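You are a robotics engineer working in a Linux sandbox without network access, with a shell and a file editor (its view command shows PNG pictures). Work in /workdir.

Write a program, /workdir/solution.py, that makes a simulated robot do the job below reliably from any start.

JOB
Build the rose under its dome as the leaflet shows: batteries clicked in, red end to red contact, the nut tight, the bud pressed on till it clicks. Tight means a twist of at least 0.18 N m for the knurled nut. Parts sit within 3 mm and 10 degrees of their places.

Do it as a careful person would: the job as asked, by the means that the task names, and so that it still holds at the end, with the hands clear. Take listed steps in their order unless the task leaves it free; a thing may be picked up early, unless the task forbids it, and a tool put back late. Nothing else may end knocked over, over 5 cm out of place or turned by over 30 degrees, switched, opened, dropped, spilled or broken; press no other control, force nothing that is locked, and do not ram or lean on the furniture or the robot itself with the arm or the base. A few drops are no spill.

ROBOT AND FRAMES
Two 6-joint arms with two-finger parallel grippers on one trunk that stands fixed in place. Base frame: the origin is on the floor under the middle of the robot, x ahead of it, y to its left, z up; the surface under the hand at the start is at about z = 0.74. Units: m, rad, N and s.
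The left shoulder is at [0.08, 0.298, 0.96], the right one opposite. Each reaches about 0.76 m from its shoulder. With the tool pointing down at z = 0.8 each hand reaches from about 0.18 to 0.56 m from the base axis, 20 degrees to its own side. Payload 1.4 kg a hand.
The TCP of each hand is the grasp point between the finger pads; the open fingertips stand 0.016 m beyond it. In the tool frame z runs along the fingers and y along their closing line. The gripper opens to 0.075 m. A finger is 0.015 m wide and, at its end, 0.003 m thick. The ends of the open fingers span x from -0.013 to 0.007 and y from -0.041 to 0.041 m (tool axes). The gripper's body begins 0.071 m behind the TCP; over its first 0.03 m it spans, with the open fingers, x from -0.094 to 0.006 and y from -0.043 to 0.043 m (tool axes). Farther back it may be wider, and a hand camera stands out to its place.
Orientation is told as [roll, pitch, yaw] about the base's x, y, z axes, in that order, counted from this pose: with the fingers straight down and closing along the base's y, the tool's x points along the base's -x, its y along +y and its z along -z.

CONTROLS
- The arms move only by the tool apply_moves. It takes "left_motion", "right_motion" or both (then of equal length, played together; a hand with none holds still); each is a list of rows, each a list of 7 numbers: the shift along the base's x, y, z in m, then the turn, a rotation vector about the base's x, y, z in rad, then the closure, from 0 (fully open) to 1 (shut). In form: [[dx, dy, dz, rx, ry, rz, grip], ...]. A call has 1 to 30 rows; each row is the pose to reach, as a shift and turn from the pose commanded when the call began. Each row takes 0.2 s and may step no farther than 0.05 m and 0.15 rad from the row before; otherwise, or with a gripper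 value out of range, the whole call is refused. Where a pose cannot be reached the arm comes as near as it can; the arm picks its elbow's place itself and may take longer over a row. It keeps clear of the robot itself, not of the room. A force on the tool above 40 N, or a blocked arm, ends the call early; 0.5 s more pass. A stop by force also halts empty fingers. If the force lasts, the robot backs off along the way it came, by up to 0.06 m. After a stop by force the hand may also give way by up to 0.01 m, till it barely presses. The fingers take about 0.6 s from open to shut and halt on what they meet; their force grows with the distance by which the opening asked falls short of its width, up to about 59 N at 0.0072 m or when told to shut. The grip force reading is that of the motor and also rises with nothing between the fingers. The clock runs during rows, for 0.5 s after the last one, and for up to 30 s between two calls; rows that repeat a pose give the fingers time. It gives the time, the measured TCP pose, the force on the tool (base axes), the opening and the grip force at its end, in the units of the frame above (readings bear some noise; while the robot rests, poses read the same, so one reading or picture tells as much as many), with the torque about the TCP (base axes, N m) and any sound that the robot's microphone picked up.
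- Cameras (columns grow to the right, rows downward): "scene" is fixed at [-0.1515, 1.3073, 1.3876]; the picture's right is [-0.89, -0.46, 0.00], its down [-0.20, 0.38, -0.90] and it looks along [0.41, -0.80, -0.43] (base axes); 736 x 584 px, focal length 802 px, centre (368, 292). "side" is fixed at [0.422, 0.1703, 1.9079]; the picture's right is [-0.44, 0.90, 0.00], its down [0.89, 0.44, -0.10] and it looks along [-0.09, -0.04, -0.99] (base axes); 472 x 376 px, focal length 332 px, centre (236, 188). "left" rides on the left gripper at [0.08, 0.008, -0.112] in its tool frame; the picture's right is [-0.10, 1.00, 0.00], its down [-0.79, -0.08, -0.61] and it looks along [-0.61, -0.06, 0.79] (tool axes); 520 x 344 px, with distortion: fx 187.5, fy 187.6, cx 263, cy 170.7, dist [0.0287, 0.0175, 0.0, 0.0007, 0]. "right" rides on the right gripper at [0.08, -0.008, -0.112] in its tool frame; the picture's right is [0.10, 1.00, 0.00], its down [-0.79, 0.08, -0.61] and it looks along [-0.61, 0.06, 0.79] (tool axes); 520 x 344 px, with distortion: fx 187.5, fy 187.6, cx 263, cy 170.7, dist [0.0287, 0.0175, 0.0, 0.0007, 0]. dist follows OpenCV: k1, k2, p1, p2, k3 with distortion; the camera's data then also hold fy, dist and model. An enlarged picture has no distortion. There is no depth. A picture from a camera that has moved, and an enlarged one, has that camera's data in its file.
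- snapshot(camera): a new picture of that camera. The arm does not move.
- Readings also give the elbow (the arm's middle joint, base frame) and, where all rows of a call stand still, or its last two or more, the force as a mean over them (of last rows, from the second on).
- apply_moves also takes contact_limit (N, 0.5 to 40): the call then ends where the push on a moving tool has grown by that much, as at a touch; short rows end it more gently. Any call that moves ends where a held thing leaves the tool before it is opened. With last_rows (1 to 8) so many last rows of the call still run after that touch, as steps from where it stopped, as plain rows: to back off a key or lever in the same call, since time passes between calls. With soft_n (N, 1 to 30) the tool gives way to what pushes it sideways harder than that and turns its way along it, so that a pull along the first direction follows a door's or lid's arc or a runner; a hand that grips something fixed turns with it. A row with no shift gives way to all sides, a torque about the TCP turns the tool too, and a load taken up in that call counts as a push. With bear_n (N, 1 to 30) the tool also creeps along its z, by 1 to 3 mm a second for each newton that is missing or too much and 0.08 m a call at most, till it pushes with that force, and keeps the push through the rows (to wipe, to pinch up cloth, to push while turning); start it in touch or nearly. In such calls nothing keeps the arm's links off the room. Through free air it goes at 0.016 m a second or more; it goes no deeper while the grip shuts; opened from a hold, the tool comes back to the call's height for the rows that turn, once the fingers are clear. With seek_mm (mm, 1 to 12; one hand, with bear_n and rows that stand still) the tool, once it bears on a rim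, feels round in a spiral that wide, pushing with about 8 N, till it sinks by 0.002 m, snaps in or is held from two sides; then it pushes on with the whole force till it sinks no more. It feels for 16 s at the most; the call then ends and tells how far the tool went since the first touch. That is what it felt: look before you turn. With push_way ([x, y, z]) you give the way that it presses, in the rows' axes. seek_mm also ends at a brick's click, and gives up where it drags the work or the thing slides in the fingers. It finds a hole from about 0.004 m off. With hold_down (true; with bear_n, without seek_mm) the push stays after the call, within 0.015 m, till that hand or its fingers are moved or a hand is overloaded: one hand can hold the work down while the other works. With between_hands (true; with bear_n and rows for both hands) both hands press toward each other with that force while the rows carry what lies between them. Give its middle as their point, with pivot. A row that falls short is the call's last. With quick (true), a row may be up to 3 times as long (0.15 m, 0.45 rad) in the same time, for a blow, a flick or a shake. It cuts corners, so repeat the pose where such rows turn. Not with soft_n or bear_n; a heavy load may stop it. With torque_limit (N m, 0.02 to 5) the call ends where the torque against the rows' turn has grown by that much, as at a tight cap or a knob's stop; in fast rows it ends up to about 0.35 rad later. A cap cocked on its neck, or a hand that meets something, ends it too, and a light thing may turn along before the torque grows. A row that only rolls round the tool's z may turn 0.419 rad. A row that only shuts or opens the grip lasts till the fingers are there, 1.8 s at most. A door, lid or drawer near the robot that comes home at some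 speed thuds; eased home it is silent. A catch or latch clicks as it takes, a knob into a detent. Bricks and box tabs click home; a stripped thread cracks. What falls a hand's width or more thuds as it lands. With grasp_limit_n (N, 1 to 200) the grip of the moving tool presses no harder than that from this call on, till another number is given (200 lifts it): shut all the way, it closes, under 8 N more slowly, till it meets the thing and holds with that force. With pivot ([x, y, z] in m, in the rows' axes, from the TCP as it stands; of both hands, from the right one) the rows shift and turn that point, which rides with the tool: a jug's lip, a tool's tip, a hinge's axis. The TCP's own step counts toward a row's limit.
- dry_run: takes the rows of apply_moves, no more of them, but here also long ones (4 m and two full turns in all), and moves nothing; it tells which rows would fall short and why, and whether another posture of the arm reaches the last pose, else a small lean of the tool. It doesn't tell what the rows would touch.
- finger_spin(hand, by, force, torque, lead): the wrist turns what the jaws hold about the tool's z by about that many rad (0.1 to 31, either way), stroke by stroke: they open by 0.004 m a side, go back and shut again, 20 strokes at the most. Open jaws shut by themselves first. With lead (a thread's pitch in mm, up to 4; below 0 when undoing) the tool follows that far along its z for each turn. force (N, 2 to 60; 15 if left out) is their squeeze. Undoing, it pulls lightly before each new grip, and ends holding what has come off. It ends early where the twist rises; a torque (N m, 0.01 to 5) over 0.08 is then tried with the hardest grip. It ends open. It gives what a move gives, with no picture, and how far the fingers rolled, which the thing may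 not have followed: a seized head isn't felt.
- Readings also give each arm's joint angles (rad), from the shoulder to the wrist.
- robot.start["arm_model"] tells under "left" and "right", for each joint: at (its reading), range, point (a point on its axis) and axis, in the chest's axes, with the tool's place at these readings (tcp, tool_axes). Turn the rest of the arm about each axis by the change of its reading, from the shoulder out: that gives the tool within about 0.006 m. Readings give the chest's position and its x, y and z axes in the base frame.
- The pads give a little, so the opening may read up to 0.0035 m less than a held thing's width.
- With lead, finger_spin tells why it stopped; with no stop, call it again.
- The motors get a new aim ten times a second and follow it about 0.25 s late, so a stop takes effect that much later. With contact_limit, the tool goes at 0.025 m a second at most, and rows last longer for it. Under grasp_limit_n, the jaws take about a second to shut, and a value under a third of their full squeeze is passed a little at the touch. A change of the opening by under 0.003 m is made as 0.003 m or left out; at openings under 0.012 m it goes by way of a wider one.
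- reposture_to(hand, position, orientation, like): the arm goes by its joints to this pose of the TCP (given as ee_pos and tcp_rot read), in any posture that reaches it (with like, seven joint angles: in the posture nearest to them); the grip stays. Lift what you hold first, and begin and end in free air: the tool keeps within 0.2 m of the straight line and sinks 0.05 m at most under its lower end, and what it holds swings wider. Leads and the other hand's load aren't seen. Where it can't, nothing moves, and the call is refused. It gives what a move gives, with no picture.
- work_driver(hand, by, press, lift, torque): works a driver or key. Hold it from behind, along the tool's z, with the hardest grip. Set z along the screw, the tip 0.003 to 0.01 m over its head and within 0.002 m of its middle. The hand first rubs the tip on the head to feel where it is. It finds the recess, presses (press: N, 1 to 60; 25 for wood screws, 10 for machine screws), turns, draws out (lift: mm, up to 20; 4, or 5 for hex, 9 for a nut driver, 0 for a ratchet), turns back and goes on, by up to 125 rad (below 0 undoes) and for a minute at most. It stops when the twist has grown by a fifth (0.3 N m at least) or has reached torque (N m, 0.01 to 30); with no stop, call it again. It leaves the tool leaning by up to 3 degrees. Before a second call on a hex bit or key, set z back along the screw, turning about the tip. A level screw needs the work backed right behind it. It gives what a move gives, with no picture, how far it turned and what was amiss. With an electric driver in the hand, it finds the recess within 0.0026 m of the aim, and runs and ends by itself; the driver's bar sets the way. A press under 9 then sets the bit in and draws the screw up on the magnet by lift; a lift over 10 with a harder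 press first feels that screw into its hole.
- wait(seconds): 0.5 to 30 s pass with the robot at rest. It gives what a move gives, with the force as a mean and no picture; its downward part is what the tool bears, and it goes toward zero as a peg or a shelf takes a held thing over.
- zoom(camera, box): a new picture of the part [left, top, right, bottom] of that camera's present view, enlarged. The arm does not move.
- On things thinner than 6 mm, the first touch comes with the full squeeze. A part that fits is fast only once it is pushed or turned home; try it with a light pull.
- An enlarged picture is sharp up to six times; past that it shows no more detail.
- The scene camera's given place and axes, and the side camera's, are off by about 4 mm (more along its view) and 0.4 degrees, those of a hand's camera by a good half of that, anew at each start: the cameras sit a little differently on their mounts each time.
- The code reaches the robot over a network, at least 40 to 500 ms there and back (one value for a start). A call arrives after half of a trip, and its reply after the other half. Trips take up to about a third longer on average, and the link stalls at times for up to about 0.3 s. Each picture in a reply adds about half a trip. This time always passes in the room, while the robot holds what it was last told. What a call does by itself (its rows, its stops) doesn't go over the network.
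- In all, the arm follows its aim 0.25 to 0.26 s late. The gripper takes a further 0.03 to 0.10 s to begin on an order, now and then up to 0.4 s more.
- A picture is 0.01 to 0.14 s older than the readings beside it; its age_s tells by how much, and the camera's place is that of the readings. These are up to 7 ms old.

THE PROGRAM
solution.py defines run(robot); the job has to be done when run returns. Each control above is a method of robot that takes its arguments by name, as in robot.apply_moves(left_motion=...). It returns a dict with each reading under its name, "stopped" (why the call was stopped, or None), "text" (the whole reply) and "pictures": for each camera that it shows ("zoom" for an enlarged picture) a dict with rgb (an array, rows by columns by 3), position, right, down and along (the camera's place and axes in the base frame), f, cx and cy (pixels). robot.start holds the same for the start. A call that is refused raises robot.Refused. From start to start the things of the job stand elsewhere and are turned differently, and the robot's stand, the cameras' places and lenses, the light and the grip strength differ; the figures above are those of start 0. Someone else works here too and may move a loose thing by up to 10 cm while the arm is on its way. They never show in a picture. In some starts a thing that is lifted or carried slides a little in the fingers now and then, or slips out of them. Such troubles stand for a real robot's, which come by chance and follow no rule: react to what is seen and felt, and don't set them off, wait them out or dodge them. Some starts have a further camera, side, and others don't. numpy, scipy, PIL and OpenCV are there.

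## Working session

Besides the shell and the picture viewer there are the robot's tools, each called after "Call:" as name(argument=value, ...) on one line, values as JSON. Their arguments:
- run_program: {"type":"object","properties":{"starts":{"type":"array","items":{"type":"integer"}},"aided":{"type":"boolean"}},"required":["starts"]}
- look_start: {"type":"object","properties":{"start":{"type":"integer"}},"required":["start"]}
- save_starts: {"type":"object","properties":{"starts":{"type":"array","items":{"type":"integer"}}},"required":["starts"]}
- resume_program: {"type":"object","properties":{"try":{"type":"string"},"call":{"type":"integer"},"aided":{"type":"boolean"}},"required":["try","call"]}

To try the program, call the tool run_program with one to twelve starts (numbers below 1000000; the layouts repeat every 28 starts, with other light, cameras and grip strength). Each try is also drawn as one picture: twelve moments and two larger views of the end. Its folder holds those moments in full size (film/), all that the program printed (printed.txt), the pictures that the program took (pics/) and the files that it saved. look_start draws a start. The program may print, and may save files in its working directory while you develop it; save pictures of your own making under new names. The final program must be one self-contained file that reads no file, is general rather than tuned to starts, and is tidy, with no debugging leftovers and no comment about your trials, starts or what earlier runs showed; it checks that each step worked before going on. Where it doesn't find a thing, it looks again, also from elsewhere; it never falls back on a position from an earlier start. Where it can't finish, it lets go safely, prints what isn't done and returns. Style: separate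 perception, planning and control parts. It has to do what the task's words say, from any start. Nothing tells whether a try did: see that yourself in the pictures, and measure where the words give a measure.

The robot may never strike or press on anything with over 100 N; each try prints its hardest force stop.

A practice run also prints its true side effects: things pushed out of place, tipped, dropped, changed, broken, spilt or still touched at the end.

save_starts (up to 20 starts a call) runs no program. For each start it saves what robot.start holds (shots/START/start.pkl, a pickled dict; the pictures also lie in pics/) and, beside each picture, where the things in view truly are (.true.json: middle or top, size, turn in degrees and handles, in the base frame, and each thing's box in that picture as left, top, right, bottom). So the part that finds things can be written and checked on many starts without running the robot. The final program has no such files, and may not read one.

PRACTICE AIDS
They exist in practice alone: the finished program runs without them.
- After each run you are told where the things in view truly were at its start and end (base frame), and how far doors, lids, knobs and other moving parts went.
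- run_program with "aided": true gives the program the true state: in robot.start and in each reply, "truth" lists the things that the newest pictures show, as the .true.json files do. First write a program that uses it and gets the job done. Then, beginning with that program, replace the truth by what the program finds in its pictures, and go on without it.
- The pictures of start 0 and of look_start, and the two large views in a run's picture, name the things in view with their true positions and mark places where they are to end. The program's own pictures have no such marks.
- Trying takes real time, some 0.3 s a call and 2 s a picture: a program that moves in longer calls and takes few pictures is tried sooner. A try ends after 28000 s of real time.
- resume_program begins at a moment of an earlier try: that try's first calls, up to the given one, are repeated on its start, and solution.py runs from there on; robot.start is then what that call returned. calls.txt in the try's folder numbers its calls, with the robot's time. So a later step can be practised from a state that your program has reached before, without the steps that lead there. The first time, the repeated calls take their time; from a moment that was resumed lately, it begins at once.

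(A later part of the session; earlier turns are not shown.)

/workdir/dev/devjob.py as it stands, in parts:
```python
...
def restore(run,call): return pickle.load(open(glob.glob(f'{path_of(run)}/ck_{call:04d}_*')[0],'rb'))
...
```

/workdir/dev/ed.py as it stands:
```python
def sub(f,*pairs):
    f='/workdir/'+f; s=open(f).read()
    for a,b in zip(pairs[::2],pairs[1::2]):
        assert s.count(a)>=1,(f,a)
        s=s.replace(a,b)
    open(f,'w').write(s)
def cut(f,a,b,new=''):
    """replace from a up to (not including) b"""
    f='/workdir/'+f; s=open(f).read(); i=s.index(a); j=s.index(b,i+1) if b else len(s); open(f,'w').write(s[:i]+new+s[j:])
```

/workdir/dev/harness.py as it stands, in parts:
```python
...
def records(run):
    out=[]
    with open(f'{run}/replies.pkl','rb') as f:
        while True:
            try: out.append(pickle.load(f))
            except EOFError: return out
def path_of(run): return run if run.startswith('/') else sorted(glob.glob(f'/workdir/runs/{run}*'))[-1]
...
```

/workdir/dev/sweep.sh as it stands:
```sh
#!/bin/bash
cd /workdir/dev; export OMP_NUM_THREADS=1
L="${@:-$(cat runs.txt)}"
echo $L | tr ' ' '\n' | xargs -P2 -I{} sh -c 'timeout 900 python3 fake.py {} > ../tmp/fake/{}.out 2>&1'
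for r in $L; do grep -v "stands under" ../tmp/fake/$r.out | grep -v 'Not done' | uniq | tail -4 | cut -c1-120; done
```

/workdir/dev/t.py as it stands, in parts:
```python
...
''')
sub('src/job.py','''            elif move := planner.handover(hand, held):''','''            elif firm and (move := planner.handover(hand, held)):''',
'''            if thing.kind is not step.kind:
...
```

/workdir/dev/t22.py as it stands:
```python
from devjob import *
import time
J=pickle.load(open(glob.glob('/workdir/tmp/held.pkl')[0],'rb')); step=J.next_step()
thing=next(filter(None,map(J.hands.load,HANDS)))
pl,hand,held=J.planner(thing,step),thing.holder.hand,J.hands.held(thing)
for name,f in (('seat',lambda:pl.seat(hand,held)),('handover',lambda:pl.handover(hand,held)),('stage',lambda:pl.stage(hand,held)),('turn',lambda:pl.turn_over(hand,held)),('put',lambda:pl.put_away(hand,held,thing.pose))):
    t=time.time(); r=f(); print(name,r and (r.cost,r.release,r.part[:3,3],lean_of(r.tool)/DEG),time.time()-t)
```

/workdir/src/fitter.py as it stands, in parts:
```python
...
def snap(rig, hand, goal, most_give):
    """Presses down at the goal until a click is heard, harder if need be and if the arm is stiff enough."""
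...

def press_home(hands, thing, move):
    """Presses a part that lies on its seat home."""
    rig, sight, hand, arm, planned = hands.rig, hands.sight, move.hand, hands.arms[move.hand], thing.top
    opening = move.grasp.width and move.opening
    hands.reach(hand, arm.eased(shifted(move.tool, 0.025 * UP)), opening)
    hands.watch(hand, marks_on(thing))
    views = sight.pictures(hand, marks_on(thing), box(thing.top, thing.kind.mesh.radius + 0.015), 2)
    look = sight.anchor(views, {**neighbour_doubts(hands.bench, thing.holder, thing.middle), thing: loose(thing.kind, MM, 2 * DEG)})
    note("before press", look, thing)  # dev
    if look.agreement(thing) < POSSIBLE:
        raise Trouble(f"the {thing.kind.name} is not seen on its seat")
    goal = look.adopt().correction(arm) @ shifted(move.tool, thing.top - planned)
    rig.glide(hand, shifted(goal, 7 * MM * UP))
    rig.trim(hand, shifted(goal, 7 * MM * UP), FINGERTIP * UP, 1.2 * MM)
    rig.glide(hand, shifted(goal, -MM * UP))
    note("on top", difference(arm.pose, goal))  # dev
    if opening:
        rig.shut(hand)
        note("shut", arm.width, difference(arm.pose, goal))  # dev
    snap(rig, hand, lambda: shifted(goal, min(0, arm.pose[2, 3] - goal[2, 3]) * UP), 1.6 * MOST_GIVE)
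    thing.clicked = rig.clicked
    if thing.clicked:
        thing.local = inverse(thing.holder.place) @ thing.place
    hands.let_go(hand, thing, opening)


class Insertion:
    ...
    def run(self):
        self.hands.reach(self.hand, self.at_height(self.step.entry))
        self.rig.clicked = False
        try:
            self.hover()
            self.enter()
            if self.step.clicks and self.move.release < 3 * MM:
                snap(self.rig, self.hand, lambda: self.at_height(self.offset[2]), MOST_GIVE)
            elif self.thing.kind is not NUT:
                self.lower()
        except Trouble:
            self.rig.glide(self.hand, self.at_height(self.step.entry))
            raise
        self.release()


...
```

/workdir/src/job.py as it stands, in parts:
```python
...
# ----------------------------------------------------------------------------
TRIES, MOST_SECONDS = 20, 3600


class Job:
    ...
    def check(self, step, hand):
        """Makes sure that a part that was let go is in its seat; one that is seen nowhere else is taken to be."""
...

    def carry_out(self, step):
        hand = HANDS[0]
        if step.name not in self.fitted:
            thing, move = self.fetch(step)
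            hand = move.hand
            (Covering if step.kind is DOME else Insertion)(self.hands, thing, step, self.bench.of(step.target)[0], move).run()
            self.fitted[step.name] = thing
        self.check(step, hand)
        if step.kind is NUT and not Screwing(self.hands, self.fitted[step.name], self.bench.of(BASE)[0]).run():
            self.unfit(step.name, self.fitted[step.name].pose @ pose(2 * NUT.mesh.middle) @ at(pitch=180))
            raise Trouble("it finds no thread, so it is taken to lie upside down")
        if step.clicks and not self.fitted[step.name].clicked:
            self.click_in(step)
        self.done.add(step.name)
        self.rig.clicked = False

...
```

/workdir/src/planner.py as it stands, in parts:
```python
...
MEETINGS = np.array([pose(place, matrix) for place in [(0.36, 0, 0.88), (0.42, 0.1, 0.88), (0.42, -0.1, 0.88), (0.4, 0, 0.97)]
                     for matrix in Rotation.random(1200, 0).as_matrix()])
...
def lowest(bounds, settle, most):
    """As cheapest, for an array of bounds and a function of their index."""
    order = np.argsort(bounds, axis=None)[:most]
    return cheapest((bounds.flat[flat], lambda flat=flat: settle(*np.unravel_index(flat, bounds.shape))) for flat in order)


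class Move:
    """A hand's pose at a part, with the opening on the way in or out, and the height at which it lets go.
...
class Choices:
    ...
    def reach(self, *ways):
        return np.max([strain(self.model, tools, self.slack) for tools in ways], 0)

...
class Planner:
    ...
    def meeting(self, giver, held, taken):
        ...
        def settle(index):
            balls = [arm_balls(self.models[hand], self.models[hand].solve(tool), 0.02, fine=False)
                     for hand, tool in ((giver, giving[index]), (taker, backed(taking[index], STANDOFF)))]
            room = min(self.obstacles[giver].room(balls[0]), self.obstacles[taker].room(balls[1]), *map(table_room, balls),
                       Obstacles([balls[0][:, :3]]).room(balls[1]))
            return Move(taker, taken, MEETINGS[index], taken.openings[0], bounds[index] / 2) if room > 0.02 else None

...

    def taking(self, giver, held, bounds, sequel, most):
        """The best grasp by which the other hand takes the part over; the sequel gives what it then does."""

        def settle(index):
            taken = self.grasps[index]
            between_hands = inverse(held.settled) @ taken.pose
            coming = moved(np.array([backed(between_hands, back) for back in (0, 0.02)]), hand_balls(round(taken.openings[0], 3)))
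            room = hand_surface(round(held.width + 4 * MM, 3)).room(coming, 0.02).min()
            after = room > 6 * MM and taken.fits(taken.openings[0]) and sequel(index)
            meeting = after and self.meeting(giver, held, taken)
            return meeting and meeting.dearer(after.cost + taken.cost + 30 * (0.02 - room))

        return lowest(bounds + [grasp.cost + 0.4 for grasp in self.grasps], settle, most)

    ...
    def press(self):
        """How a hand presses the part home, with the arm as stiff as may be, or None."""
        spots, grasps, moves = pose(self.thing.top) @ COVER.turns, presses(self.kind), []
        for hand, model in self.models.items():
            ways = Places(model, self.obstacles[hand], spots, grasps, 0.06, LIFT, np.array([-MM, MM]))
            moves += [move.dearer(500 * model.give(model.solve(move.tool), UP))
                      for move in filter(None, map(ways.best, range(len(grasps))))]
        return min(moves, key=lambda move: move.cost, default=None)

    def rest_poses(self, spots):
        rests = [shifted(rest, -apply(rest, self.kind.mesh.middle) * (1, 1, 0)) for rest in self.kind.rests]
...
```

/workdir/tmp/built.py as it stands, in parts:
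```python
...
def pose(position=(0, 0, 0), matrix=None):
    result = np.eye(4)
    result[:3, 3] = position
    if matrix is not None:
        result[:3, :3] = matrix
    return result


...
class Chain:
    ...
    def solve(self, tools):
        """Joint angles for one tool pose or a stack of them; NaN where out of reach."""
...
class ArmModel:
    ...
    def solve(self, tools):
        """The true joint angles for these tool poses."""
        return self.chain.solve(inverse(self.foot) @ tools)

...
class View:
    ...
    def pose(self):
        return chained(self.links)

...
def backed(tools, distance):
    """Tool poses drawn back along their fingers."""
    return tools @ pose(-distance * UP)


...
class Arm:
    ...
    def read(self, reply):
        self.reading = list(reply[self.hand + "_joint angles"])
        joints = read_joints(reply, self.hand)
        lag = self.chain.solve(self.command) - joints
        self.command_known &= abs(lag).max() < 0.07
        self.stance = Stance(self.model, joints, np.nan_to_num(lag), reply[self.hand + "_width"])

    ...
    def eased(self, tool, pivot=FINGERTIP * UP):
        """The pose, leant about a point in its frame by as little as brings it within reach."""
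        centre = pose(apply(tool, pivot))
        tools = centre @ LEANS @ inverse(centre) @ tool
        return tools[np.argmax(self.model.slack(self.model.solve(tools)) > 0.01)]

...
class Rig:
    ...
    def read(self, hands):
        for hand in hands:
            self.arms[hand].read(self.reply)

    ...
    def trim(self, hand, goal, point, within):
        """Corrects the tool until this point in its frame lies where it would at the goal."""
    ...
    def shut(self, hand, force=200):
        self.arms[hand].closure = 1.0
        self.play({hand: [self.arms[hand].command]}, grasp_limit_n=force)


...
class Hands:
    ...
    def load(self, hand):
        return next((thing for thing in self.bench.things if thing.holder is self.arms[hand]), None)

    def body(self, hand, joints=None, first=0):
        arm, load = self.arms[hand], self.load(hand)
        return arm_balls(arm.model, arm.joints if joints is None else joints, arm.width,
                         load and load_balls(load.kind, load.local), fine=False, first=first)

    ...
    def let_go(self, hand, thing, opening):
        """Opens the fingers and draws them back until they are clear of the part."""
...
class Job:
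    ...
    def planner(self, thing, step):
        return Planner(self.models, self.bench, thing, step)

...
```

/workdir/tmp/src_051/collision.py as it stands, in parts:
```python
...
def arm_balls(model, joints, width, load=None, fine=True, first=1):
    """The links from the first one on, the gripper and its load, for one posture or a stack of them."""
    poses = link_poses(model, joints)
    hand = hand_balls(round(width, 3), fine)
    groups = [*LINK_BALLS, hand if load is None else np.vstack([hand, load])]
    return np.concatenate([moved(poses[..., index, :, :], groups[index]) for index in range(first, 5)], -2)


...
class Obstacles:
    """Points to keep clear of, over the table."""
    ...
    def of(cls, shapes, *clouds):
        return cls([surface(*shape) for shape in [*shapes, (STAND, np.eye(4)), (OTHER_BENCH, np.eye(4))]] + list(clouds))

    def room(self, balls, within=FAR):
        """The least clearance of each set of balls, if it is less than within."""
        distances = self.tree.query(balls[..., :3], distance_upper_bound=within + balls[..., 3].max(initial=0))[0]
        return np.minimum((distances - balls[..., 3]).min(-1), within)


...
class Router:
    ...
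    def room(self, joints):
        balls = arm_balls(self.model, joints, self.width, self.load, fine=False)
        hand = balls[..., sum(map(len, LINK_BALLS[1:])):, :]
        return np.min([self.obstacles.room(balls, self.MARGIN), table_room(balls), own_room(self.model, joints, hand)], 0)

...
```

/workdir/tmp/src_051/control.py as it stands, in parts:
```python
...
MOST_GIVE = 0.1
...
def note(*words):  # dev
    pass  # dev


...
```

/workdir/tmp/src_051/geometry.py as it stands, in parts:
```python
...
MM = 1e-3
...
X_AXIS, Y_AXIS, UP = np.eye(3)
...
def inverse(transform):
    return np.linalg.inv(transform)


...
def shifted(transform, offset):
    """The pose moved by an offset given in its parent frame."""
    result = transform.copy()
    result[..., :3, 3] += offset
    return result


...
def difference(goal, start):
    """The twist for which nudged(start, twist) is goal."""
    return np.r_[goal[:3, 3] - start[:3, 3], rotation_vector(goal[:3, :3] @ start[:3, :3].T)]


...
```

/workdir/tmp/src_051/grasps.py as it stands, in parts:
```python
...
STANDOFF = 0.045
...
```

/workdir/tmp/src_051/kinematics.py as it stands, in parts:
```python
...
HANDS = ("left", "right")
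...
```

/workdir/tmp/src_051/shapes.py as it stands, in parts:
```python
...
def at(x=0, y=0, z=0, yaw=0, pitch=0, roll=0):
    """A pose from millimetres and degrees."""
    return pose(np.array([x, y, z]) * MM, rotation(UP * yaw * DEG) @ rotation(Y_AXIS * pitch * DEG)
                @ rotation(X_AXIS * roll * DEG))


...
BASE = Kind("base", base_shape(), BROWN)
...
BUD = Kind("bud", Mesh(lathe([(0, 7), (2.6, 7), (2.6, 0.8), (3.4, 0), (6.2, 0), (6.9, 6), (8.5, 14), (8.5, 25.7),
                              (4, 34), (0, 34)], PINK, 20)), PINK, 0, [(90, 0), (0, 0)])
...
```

View /workdir/tmp/a.jpg

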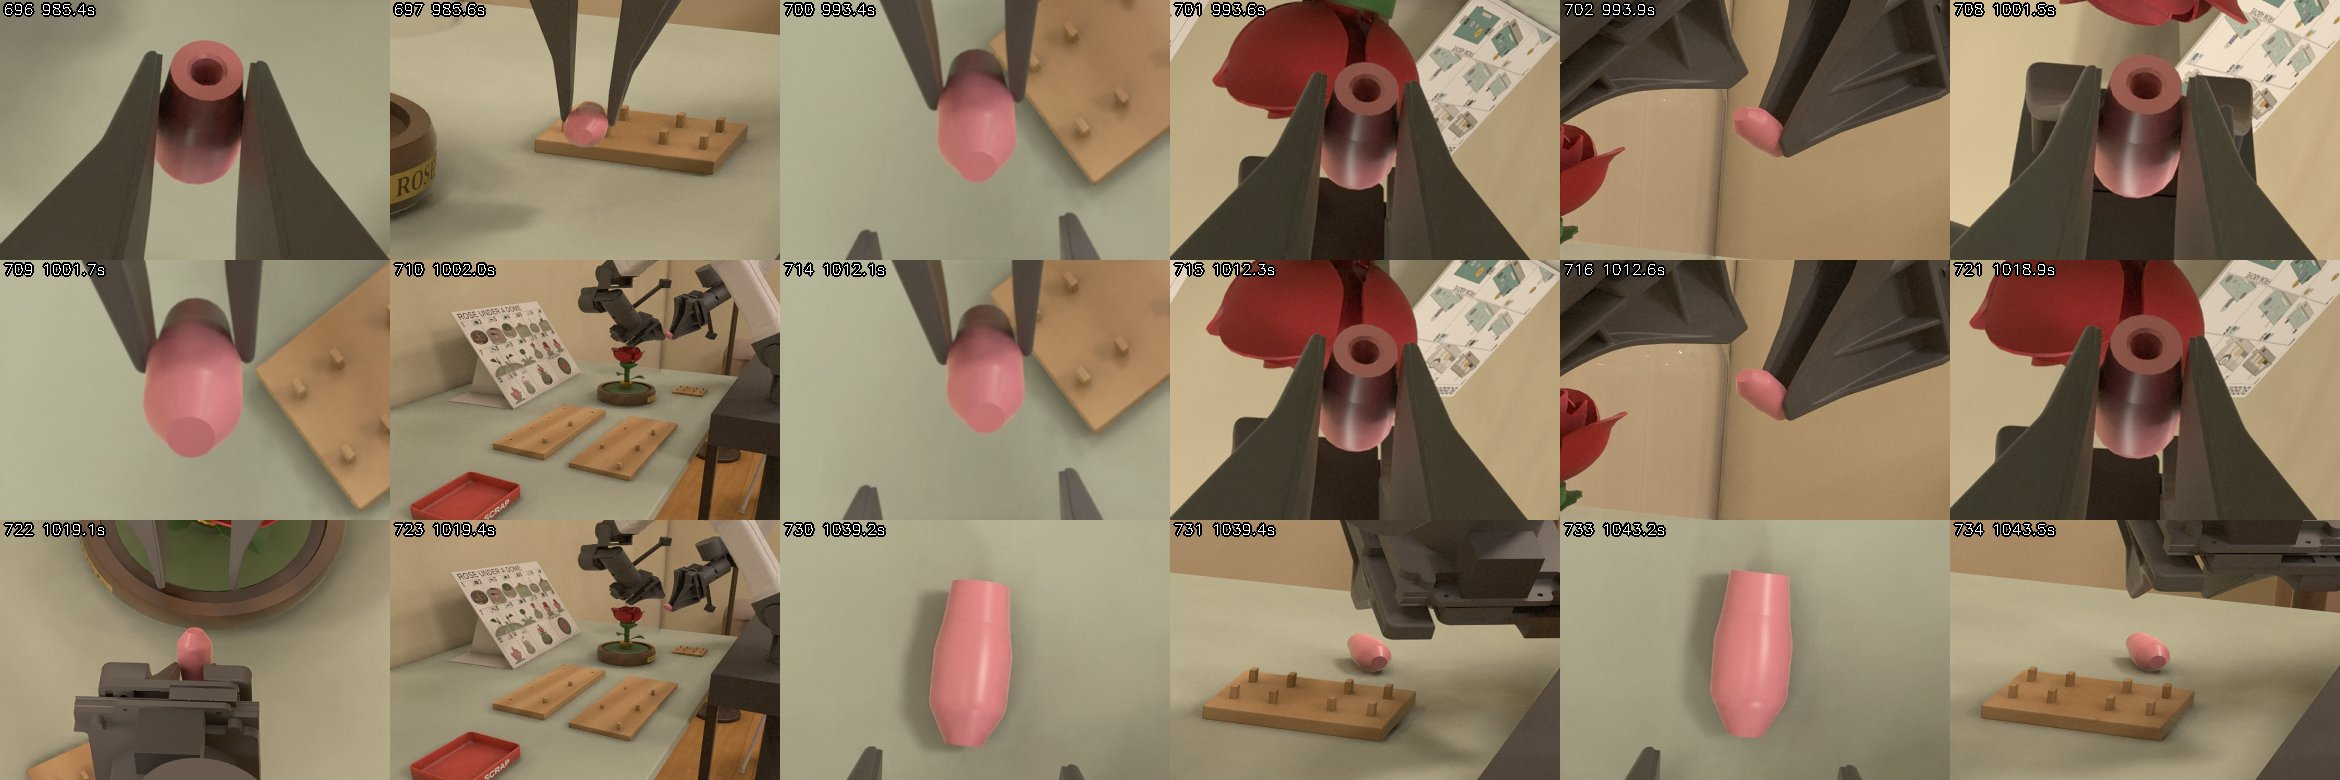

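```bash
cd /workdir/dev; cat > t23.py <<'EOF'
from devjob import *
J=restore('052_start168',674)
R={n:r for n,name,kw,r in records(path_of('052_start168'))}
for n in (699,703,717):
    J.rig.reply=R[n]; J.rig.read(HANDS)
    L,Rr=J.hands.body('left'),J.hands.body('right')
    fl=arm_balls(J.models['left'],J.rig.arms['left'].joints,.031); fr=arm_balls(J.models['right'],J.rig.arms['right'].joints,.015)
    print(n,'between',Obstacles([fr[:,:3]]).room(fl,.05),[(t.kind.name,round(float(r)*1e3,1)) for t in J.bench.things if (r:=Obstacles.of([t.shape]).room(fl,.05))<.04])
EOF
timeout 100 python3 t23.py; grep -v "^from\|^import" ../src/collision.py; grep -v "^from\|^import" ../src/robotshape.py
```

```text
699 between 0.04694918809255842 [('petal', 31.9), ('large ring', 19.4), ('petal', 24.1), ('petal', 26.3), ('petal', 17.3), ('small ring', 19.0)]
703 between 0.013681271766417095 [('stem', 12.1), ('petal', 12.0), ('large ring', -2.6), ('petal', 4.2), ('petal', -1.4), ('petal', 3.0), ('small ring', -3.8), ('calyx', 33.3)]
717 between 0.00968960796775935 [('stem', 12.6), ('petal', 11.8), ('large ring', -2.9), ('petal', 5.9), ('petal', -2.2), ('petal', 5.5), ('small ring', -3.7), ('calyx', 35.1)]

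# ----------------------------------------------------------------------------
# Clearances and paths. Moving bodies are points with a pad round each.
# ----------------------------------------------------------------------------
FAR = 0.04
OTHER_BENCH = Mesh(block((150, 790, 740), (900, 1100, 830), UNKNOWN))


def padded(mesh, gap, pad):
    points = mesh.scatter(gap)[0]
    return np.column_stack([points, np.full(len(points), pad)])


def moved(transform, balls):
    points = apply(transform, balls[:, :3])
    return np.concatenate([points, np.broadcast_to(balls[:, 3:], (*points.shape[:-1], 1))], -1)


@lru_cache(256)
def hand_balls(width, fine=True):
    """The gripper at this opening; fine shows the fingertips closely."""
    fingers = padded(fingers_shape(0.004), 7 * MM, 3.5 * MM)
    if fine:
        tips = padded(fingers_shape(0.004), 1.8 * MM, 0.3 * MM)
        fingers = np.vstack([fingers[fingers[:, 2] < -12 * MM], tips[tips[:, 2] > -12 * MM]])
    fingers[:, 1] += np.sign(fingers[:, 1]) * (width - 0.004) / 2
    return np.vstack([fingers, padded(PALM, 14 * MM, 8 * MM)])


LINK_BALLS = [padded(link, 30 * MM, 18 * MM) for link in ARM_LINKS]


def arm_balls(model, joints, width, load=None, fine=True, first=1):
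    """The links from the first one on, the gripper and its load, for one posture or a stack of them."""
    poses = link_poses(model, joints)
    hand = hand_balls(round(width, 3), fine)
    groups = [*LINK_BALLS, hand if load is None else np.vstack([hand, load])]
    return np.concatenate([moved(poses[..., index, :, :], groups[index]) for index in range(first, 5)], -2)


def load_balls(kind, in_hand):
    gap = max(5 * MM, kind.mesh.radius / 8)
    return moved(in_hand, padded(kind.mesh, gap, gap / 2))


def surface(mesh, transform):
    return apply(transform, mesh.scatter(np.clip(np.sqrt(mesh.areas.sum()) / 100, 1.6 * MM, 12 * MM))[0])


class Obstacles:
    """Points to keep clear of, over the table."""

    def __init__(self, clouds):
        self.tree = cKDTree(np.vstack(clouds), balanced_tree=False, compact_nodes=False)

    @classmethod
    def of(cls, shapes, *clouds):
        return cls([surface(*shape) for shape in [*shapes, (STAND, np.eye(4)), (OTHER_BENCH, np.eye(4))]] + list(clouds))

    def room(self, balls, within=FAR):
        """The least clearance of each set of balls, if it is less than within."""
        distances = self.tree.query(balls[..., :3], distance_upper_bound=within + balls[..., 3].max(initial=0))[0]
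        return np.minimum((distances - balls[..., 3]).min(-1), within)


def table_room(balls):
    return (balls[..., 2] - balls[..., 3] * 0.6).min(-1) - TABLE_HEIGHT


def own_room(model, joints, balls):
    """Clearance between these balls of the hand and its own upper arm and shoulder."""
    poses = link_poses(model, joints)
    local = apply(inverse(poses[..., 1, :, :]), balls[..., :3])
    local[..., 2] -= np.clip(local[..., 2], -0.05, UPPER_ARM)
    return (np.linalg.norm(local, axis=-1) - balls[..., 3]).min(-1) - 0.06


class Router:
    """Finds ways for one arm between postures, in true joint angles."""

    MARGIN = 0.018
    WEIGHTS = np.array([0.6, 0.6, 0.5, 0.25, 0.2, 0.12])

    def __init__(self, model, obstacles, width, load=None):
        self.model, self.obstacles, self.width, self.load = model, obstacles, width, load
        self.random = np.random.default_rng(0)
        self.ends, self.wanted = [], self.MARGIN

    def room(self, joints):
        balls = arm_balls(self.model, joints, self.width, self.load, fine=False)
        hand = balls[..., sum(map(len, LINK_BALLS[1:])):, :]
        return np.min([self.obstacles.room(balls, self.MARGIN), table_room(balls), own_room(self.model, joints, hand)], 0)

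    def clear(self, start, goal):
        """Whether the straight way keeps the margin; near the route's ends, as much of it as they have."""
        postures = np.linspace(start, goal, int(abs(goal - start) @ self.WEIGHTS / 0.025) + 2)
        gains = [room - 2 * MM + 0.2 * np.maximum(abs(postures - end) @ self.WEIGHTS - 0.05, 0) for end, room in self.ends]
        needed = np.minimum(np.min(gains, 0), self.wanted - MM)
        order = np.argsort(np.arange(len(postures)) % 4, kind="stable")
        return all((self.room(postures[part]) >= needed[part]).all()
                   for part in np.array_split(order, 1 + len(order) // 12))

    def raised(self, joints, height):
        """A posture with the tool about so much higher, drawn in if it has to be."""
        tool = self.model.forward(joints)
        inward = unit((self.model.chain.foot - tool[:3, 3]) * (1, 1, 0))
        postures = self.model.solve(np.array([shifted(tool, height * (UP + inward * share)) for share in (0, 0.3, 0.7, 1.2)]))
        return list(postures[self.model.slack(postures) > 0.02][:1])

    def shortened(self, path):
        short = [0]
        while short[-1] < len(path) - 1:
            short.append(next(index for index in range(len(path) - 1, short[-1], -1)
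                              if index == short[-1] + 1 or self.clear(path[short[-1]], path[index])))
        return [path[index] for index in short]

    def explore(self, start, goal):
        """Two random trees grown toward each other."""
        trees = [[[start]], [[goal]]]
        for attempt in range(500):
            aim = self.random.uniform(np.minimum(start, goal) - 0.7, np.maximum(start, goal) + 0.7)
            if self.model.slack(aim) < 0.05:
                continue
            near, far = (min(tree, key=lambda way: abs(way[-1] - aim) @ self.WEIGHTS)
                         for tree in (trees[attempt % 2], trees[1 - attempt % 2]))
            step = near[-1] + (aim - near[-1]) * min(1, self.random.uniform(0.05, 0.4) / (abs(aim - near[-1]) @ self.WEIGHTS))
            if self.clear(near[-1], step):
                trees[attempt % 2].append(near + [step])
                if self.clear(step, far[-1]):
                    path = near + [step] + far[::-1]
                    return path[::-1] if attempt % 2 else path
        return None

    def route(self, start, goal):
        """The postures to pass after the start, or None."""
        self.ends = [(end, self.room(end)) for end in (start, goal)]
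        for self.wanted in (self.MARGIN, self.MARGIN / 2):
            for height in (0, 0.04, 0.09, 0.16, 0.24):
                path = [start, *(self.raised(start, height) + self.raised(goal, height) if height else []), goal]
                if all(self.clear(a, b) for a, b in zip(path, path[1:])):
                    return self.shortened(path)[1:]
            path = self.explore(start, goal)
            if path:
                return self.shortened(path)[1:]
        return None

# ----------------------------------------------------------------------------
# The robot's own shape.
# ----------------------------------------------------------------------------
FULL_OPENING = 0.075
FINGERTIP = 0.016


def finger_rings(gap):
    """Sections of the finger on the tool's +y side, this many millimetres from the middle."""
    levels = [(16, -4.4, 1.6), (14.5, -5.6, 3.2), (0, -18.6, 6), (-10, -27.4, 7.7), (-20, -36.4, 11.3),
              (-33, -48.1, 17), (-43, -60.9, 21.1), (-50, -74.5, 23.9), (-55, -92, 25.4), (-62, -94, 25)]
    return np.array([[(6.2, (16 - z) * 0.05, z), (6.2, outer, z), (back, outer, z), (back, (16 - z) * 0.05, z)]
                     for z, back, outer in levels]) + (0, gap, 0)


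PALM = Mesh(block((-95, -44, -90), (7, 44, -62), DARK), block((-95, -16, -111), (-74, 16, -90), DARK),
            rod(30, -200, -90, DARK).at(at(-44)), block((-15, -5, -131), (80, 5, -119), DARK),
            block((-12, -13, 0), (12, 13, 26), DARK).at(at(80, 0, -113, pitch=142)))
ARM_LINKS = [Mesh(rod(48, -105, 45, DARK)),
             Mesh(rod(42, 0, 264, UNKNOWN), rod(42, -48, 48, DARK).at(at(z=264, roll=90))),
             Mesh(rod(38, 30, 245, UNKNOWN).at(at(z=60, pitch=90)), rod(40, 0, 70, DARK).at(at(15, pitch=20)),
                  rod(36, -42, 42, DARK).at(at(245, 0, 60, roll=90))),
             Mesh(rod(33, 38, 105, DARK).at(at(z=-74, pitch=90)), block((-30, -34, -50), (62, 34, 0), DARK))]
STAND = Mesh(block((-85, -435, 790), (165, 435, 856), DARK), rod(30, 850, 1700, DARK).at(at(-45)))


@lru_cache(64)
def fingers_shape(width):
    return Mesh(*[capped(finger_rings(width / 2 / MM) * (1, side, 1), DARK) for side in (1, -1)])


def link_poses(model, joints):
    """The poses of the arm's links up to the wrist, then of the tool, at these true joint angles."""
    ends = np.array([pose(point) for point in model.chain.points[:5]] + [model.chain.tool])
    return (model.foot @ model.chain.carried(joints) @ ends)[..., [0, 1, 2, 3, 5], :, :]


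def robot_shapes(stances, fingers=True):
    """The robot's meshes with their poses."""
    placed = [(STAND, np.eye(4))]
    for stance in stances.values():
        poses = link_poses(stance.model, stance.true_joints)
        placed += [*zip([*ARM_LINKS, PALM], poses), *[(fingers_shape(stance.width), poses[-1])] * fingers]
    return placed
```

```bash
cd /workdir && python3 - <<'EOF'
import sys; sys.path.insert(0,'dev')
from ed import *
cut('src/planner.py','''            balls = [arm_balls(self.models[hand], self.models[hand].solve(tool), 0.02, fine=False)''','''    def taking(''','''            ways = (giver, giving[index], 0.03), (taker, taking[index], STANDOFF)
            balls = {hand: arm_balls(self.models[hand], self.models[hand].solve(np.array([tool, backed(tool, back)])), 0.02,
                                     fine=False) for hand, tool, back in ways}
            rooms = [*(self.obstacles[hand].room(balls[hand]) for hand in HANDS), *map(table_room, balls.values()),
                     Obstacles([balls[giver][0, :, :3]]).room(balls[taker][1:])]
            clear = np.concatenate(rooms).min() > 0.02
            return Move(taker, taken, MEETINGS[index], taken.openings[0], bounds[index] / 2) if clear else None

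        return lowest(bounds, settle, 40)

''')
EOF
cat > dev/t24.py <<'EOF'
from devjob import *
for f in sorted(glob.glob('/workdir/runs/0[45]*/ck_*_bud.pkl')):
    if int(f.split('/')[3][:3])<43: continue
    try: J=pickle.load(open(f,'rb'))
    except Exception as e: print(f,e); continue
    b=J.bench.of(BASE)[0]; out=[]
    for n in ('stem','calyx','small ring','bud'):
        t=J.fitted[n]; out.append(np.round((t.middle-b.pose[:3,3])[:2]*1e3,1))
    print(f.split('/')[3],*out,'%.1f'%np.linalg.norm(out[-1]))
EOF
cd dev; timeout 300 python3 t24.py; timeout 100 python3 t22.py
```

```text
043_start119 [0.8 0.8] [1.2 1.3] [1.3 1.9] [1.3 1.7] 2.1
043_start298 [ 4.4 -5.5] [ 6.1 -6.7] [ 6.5 -9. ] [ 6.7 -9.2] 11.4
043_start300 [ 0.8 -0.4] [ 1.  -0.5] [ 1.1 -0.1] [ 1.6 -0.3] 1.6
043_start301 [0.7 0.6] [ 1. -0.] [1.  0.4] [1.3 0.1] 1.3
043_start302 [-0.4 -0.5] [-0.3 -0.6] [-0.5 -1.3] [-0.1 -0.4] 0.4
043_start70 [-0.2  0.5] [-0.5  0.3] [-0.4  1.3] [-0.2  1.1] 1.1
043_start71 [1.2 0.2] [1.9 0.2] [2.5 0.2] [2.4 0.5] 2.5
043_start72 [0.6 0.7] [1.  1.2] [1.  1.4] [1.1 1.3] 1.7
044_start74 [0.2 1. ] [0.  1.4] [0. 1.] [0.2 1.9] 1.9
044_start76 [ 0.  -0.4] [ 0.2 -0.5] [-0.   0.5] [0.1 0.4] 0.4
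044_start79 [-0.4  0.1] [-0.3 -0.2] [-0.7 -0.1] [-0.6  0. ] 0.6
044_start80 [0.1 0.7] [0.  0.9] [-0.1  1.5] [0.7 1.1] 1.3
044_start81 [0.4 0.5] [0.6 0.6] [1.  0.7] [1.3 0.8] 1.5
044_start82 [ 0.  -0.1] [-0.1  0.7] [-0.6  0.2] [0.3 0.3] 0.4
044_start83 [ 0.3 -0.3] [ 0.4 -0.5] [ 1.  -0.7] [ 0.7 -0.5] 0.9
044_start84 [ 0.8 -0.1] [ 0.9 -0.2] [0.8 0.2] [ 0.7 -0.3] 0.8
045_start86 [ 1.  -0.3] [ 1.6 -0.4] [ 1.2 -0.4] [1.9 0. ] 1.9
045_start88 [1.  0.2] [1.5 0.4] [ 1.2 -0. ] [1.7 0.2] 1.7
045_start93 [0.8 0.3] [1.2 0.9] [1.2 1.1] [1.  0.9] 1.3
045_start94 [0.4 0.2] [0.3 0.1] [0.4 0.3] [0.7 0.2] 0.7
045_start96 [ 1.7 -0. ] [2.4 0. ] [ 2.8 -0.4] [ 2.7 -0.5] 2.7
045_start98 [-0.6  1.2] [-0.6  1.3] [-1.5  1.9] [-1.2  2.5] 2.8
052_start168 [ 0.7 -0.1] [ 1.1 -0.1] [ 0.9 -0.4] [ 0.6 -0.7] 0.9
052_start169 [1.7 0.4] [2.2 0.1] [3.  0.4] [3.7 0.9] 3.8
052_start170 [-0.   0.3] [0.  0.8] [-0.4  0.5] [-0.5  0.6] 0.8
052_start173 [ 0.6 -0.4] [ 0.4 -0.3] [ 0.5 -0.8] [ 0.6 -1. ] 1.2
052_start176 [ 1.4 -0.7] [ 2.  -0.6] [ 2.2 -0.8] [ 2.7 -0.3] 2.7
052_start177 [0.5 0.3] [0.6 0.6] [0.7 0.7] [0.9 1.2] 1.5
052_start180 [1.1 0. ] [ 2.  -0.1] [ 2.4 -0.3] [ 2.7 -0.4] 2.7
seat (np.float64(1.678406677721064), np.float64(0.036000000000000004), array([ 0.4452, -0.2071,  0.8093]), np.float64(81.8984007923065)) 0.049042701721191406
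handover None 0.11733293533325195
stage None 2.7249250411987305
turn (np.float64(3.3128834001129324), 0.0, array([0.36, 0.  , 0.88]), np.float64(39.232707643199554)) 0.15820908546447754
put (np.float64(0.0), np.float64(0.002), array([ 0.293 , -0.1457,  0.7489]), np.float64(0.0)) 0.06971931457519531
```

```bash
cd /workdir && python3 - <<'EOF'
import sys; sys.path.insert(0,'dev')
from ed import *
sub('src/fitter.py','''def press_home(hands, thing, move):
    """Presses a part that lies on its seat home."""
''','''def lay_hand_on(hands, thing, move):
    """Sets the shut fingertips on a part that lies on its seat, or shuts them round its top; gives the pose aimed at."""
''','''    opening = move.grasp.width and move.opening
    hands.reach(hand, arm.eased(shifted(move.tool, 0.025 * UP)), opening)
''','''    hands.reach(hand, arm.eased(shifted(move.tool, 0.025 * UP)), move.opening)
''','''    if opening:
        rig.shut(hand)
        note("shut", arm.width, difference(arm.pose, goal))  # dev
    snap(rig, hand, lambda: shifted(goal, min(0, arm.pose[2, 3] - goal[2, 3]) * UP), 1.6 * MOST_GIVE)
    thing.clicked = rig.clicked
    if thing.clicked:
        thing.local = inverse(thing.holder.place) @ thing.place
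    hands.let_go(hand, thing, opening)
''','''    if move.opening:
        rig.shut(hand)
        note("shut", arm.width, difference(arm.pose, goal))  # dev
    return goal


def press_home(hands, thing, move):
    goal, arm = lay_hand_on(hands, thing, move), hands.arms[move.hand]
    snap(hands.rig, move.hand, lambda: shifted(goal, min(0, arm.pose[2, 3] - goal[2, 3]) * UP), 1.6 * MOST_GIVE)
    thing.clicked = hands.rig.clicked
    if thing.clicked:
        thing.local = inverse(thing.holder.place) @ thing.place
    hands.let_go(move.hand, thing, move.opening)


def out_of_plumb(bud, base):
    return (bud.middle - base.middle) * (1, 1, 0)


def set_plumb(hands, bud, move):
    """Takes the flower by its bud and brings it over the middle of the base, since the stem has play in its hole."""
    aimed, arm = lay_hand_on(hands, bud, move), hands.arms[move.hand]
    squeezed = aimed[:3, 1] * (difference(arm.pose, aimed)[:3] @ aimed[:3, 1])
    goal = shifted(arm.pose, -squeezed - out_of_plumb(bud, hands.bench.of(BASE)[0]))
    start = arm.pose  # dev
    hands.rig.trim(move.hand, goal, FINGERTIP * UP, 0.8 * MM)
    note("plumb", difference(goal, start), difference(arm.pose, goal))  # dev
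    hands.let_go(move.hand, bud, move.opening)
''')
sub('src/planner.py','''        return min(moves, key=lambda move: move.cost, default=None)

    def rest_poses''','''        for move in moves:
            move.opening *= move.grasp.width > 0
        return min(moves, key=lambda move: move.cost, default=None)

    def rest_poses''')
sub('src/job.py','''    def carry_out(self, step):
''','''    def straighten(self, step):
        bud = self.fitted[step.name]
        for _ in range(2):
            note("lean", out_of_plumb(bud, self.bench.of(BASE)[0]))  # dev
            leans = np.linalg.norm(out_of_plumb(bud, self.bench.of(BASE)[0])) > PLUMB
            if leans and (move := self.planner(bud, step).press()):
                set_plumb(self.hands, bud, move)
                self.check(step, move.hand)

    def carry_out(self, step):
''','''        self.rig.clicked = False

    def steps_left''','''        self.rig.clicked = False
        if step.kind is BUD:
            self.straighten(step)

    def steps_left''','''TRIES, MOST_SECONDS = 20, 3600
''','''TRIES, MOST_SECONDS = 20, 3600
PLUMB = 2.2 * MM
''')
EOF
cat dev/far.py | head -30; ls runs/052_start169/ck* runs/052_start176/ck* runs/052_start180/ck* runs/045_start96/ck* runs/045_start98/ck* | grep -i "bud\|smallring"; sed -n '/^def difference/,/^def /p' src/geometry.py
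```

```text
import sys; sys.path.insert(0,'/workdir/dev')
from devjob import *
def run(robot):
    J=begin(robot); step=[s for s in STEPS if s.name=='front petal'][0]
    reach=lambda t:min(np.linalg.norm((t.middle-m.chain.foot)[:2]) for m in J.models.values())
    plain=J.bench.loose
    J.bench.loose=lambda kind:[t for t in plain(kind) if kind is not PETAL or reach(t)>.6 and not t.stages and t.middle[0]>.62]
    tries=0; troubled=False
    while tries<14 and any(reach(t)>.69 or t.failures or tries for t in J.bench.loose(PETAL)):
        try:
            if troubled: J.recover(step)
            J.take_stock(step)
            if not any(map(J.hands.load,HANDS)): J.pick_up(step)
            held=next(filter(None,map(J.hands.load,HANDS))); print('got',held.kind.name,held.middle.round(3),'t=%.0f'%J.rig.time); J.put_away(step); troubled=False
        except Trouble as e:
            print(e); note('TROUBLE',str(e)); J.strays+=[e.thing] if isinstance(e,Missing) else []; troubled=True
        tries+=1
    print('left far:',[t.middle.round(3) for t in J.bench.loose(PETAL)])
runs/045_start96/ck_0706_smallring.pkl
runs/045_start96/ck_0879_bud.pkl
runs/045_start98/ck_0690_smallring.pkl
runs/045_start98/ck_0728_bud.pkl
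runs/052_start169/ck_0696_smallring.pkl
runs/052_start169/ck_0745_bud.pkl
runs/052_start176/ck_0721_smallring.pkl
runs/052_start176/ck_0769_bud.pkl
runs/052_start180/ck_0714_smallring.pkl
runs/052_start180/ck_0773_bud.pkl
def difference(goal, start):
    """The twist for which nudged(start, twist) is goal."""
    return np.r_[goal[:3, 3] - start[:3, 3], rotation_vector(goal[:3, :3] @ start[:3, :3].T)]


def wrap(angle, period=2 * np.pi):
```

```bash
cd /workdir; cat dev/smoke.sh; cat dev/full.py; cat dev/far.py; wc -l src/*.py
```

```text
#!/bin/bash
# replays a recorded survey with fresh code, then dry-runs the whole job
cd /workdir/dev; export OMP_NUM_THREADS=1
rm -f ../tmp/lay/J011_start0.pkl; timeout 500 ./sweep.sh 011_start0 011_start1; python3 build.py ../tmp/built.py
import sys; sys.path.insert(0,'/workdir/dev')
from devjob import *
def run(robot):
    J=begin(robot)
    if 280<=start_number()<560: tip_bud(J,start_number())
    J.run()
import sys; sys.path.insert(0,'/workdir/dev')
from devjob import *
def run(robot):
    J=begin(robot); step=[s for s in STEPS if s.name=='front petal'][0]
    reach=lambda t:min(np.linalg.norm((t.middle-m.chain.foot)[:2]) for m in J.models.values())
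    plain=J.bench.loose
    J.bench.loose=lambda kind:[t for t in plain(kind) if kind is not PETAL or reach(t)>.6 and not t.stages and t.middle[0]>.62]
    tries=0; troubled=False
    while tries<14 and any(reach(t)>.69 or t.failures or tries for t in J.bench.loose(PETAL)):
        try:
            if troubled: J.recover(step)
            J.take_stock(step)
            if not any(map(J.hands.load,HANDS)): J.pick_up(step)
            held=next(filter(None,map(J.hands.load,HANDS))); print('got',held.kind.name,held.middle.round(3),'t=%.0f'%J.rig.time); J.put_away(step); troubled=False
        except Trouble as e:
            print(e); note('TROUBLE',str(e)); J.strays+=[e.thing] if isinstance(e,Missing) else []; troubled=True
        tries+=1
    print('left far:',[t.middle.round(3) for t in J.bench.loose(PETAL)])
    91 src/armmodel.py
   249 src/bench.py
   223 src/calibration.py
    74 src/cameras.py
   152 src/collision.py
    55 src/colours.py
   251 src/control.py
   259 src/fitter.py
   181 src/fitting.py
   106 src/geometry.py
   212 src/grasps.py
   311 src/job.py
   106 src/kinematics.py
    56 src/leaflet.py
   104 src/meshes.py
   485 src/planner.py
    51 src/robotshape.py
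   135 src/scout.py
   148 src/screwing.py
   165 src/shapes.py
   195 src/sight.py
   257 src/skills.py
   268 src/spotting.py
    69 src/survey.py
   126 src/views.py
  4329 total
```

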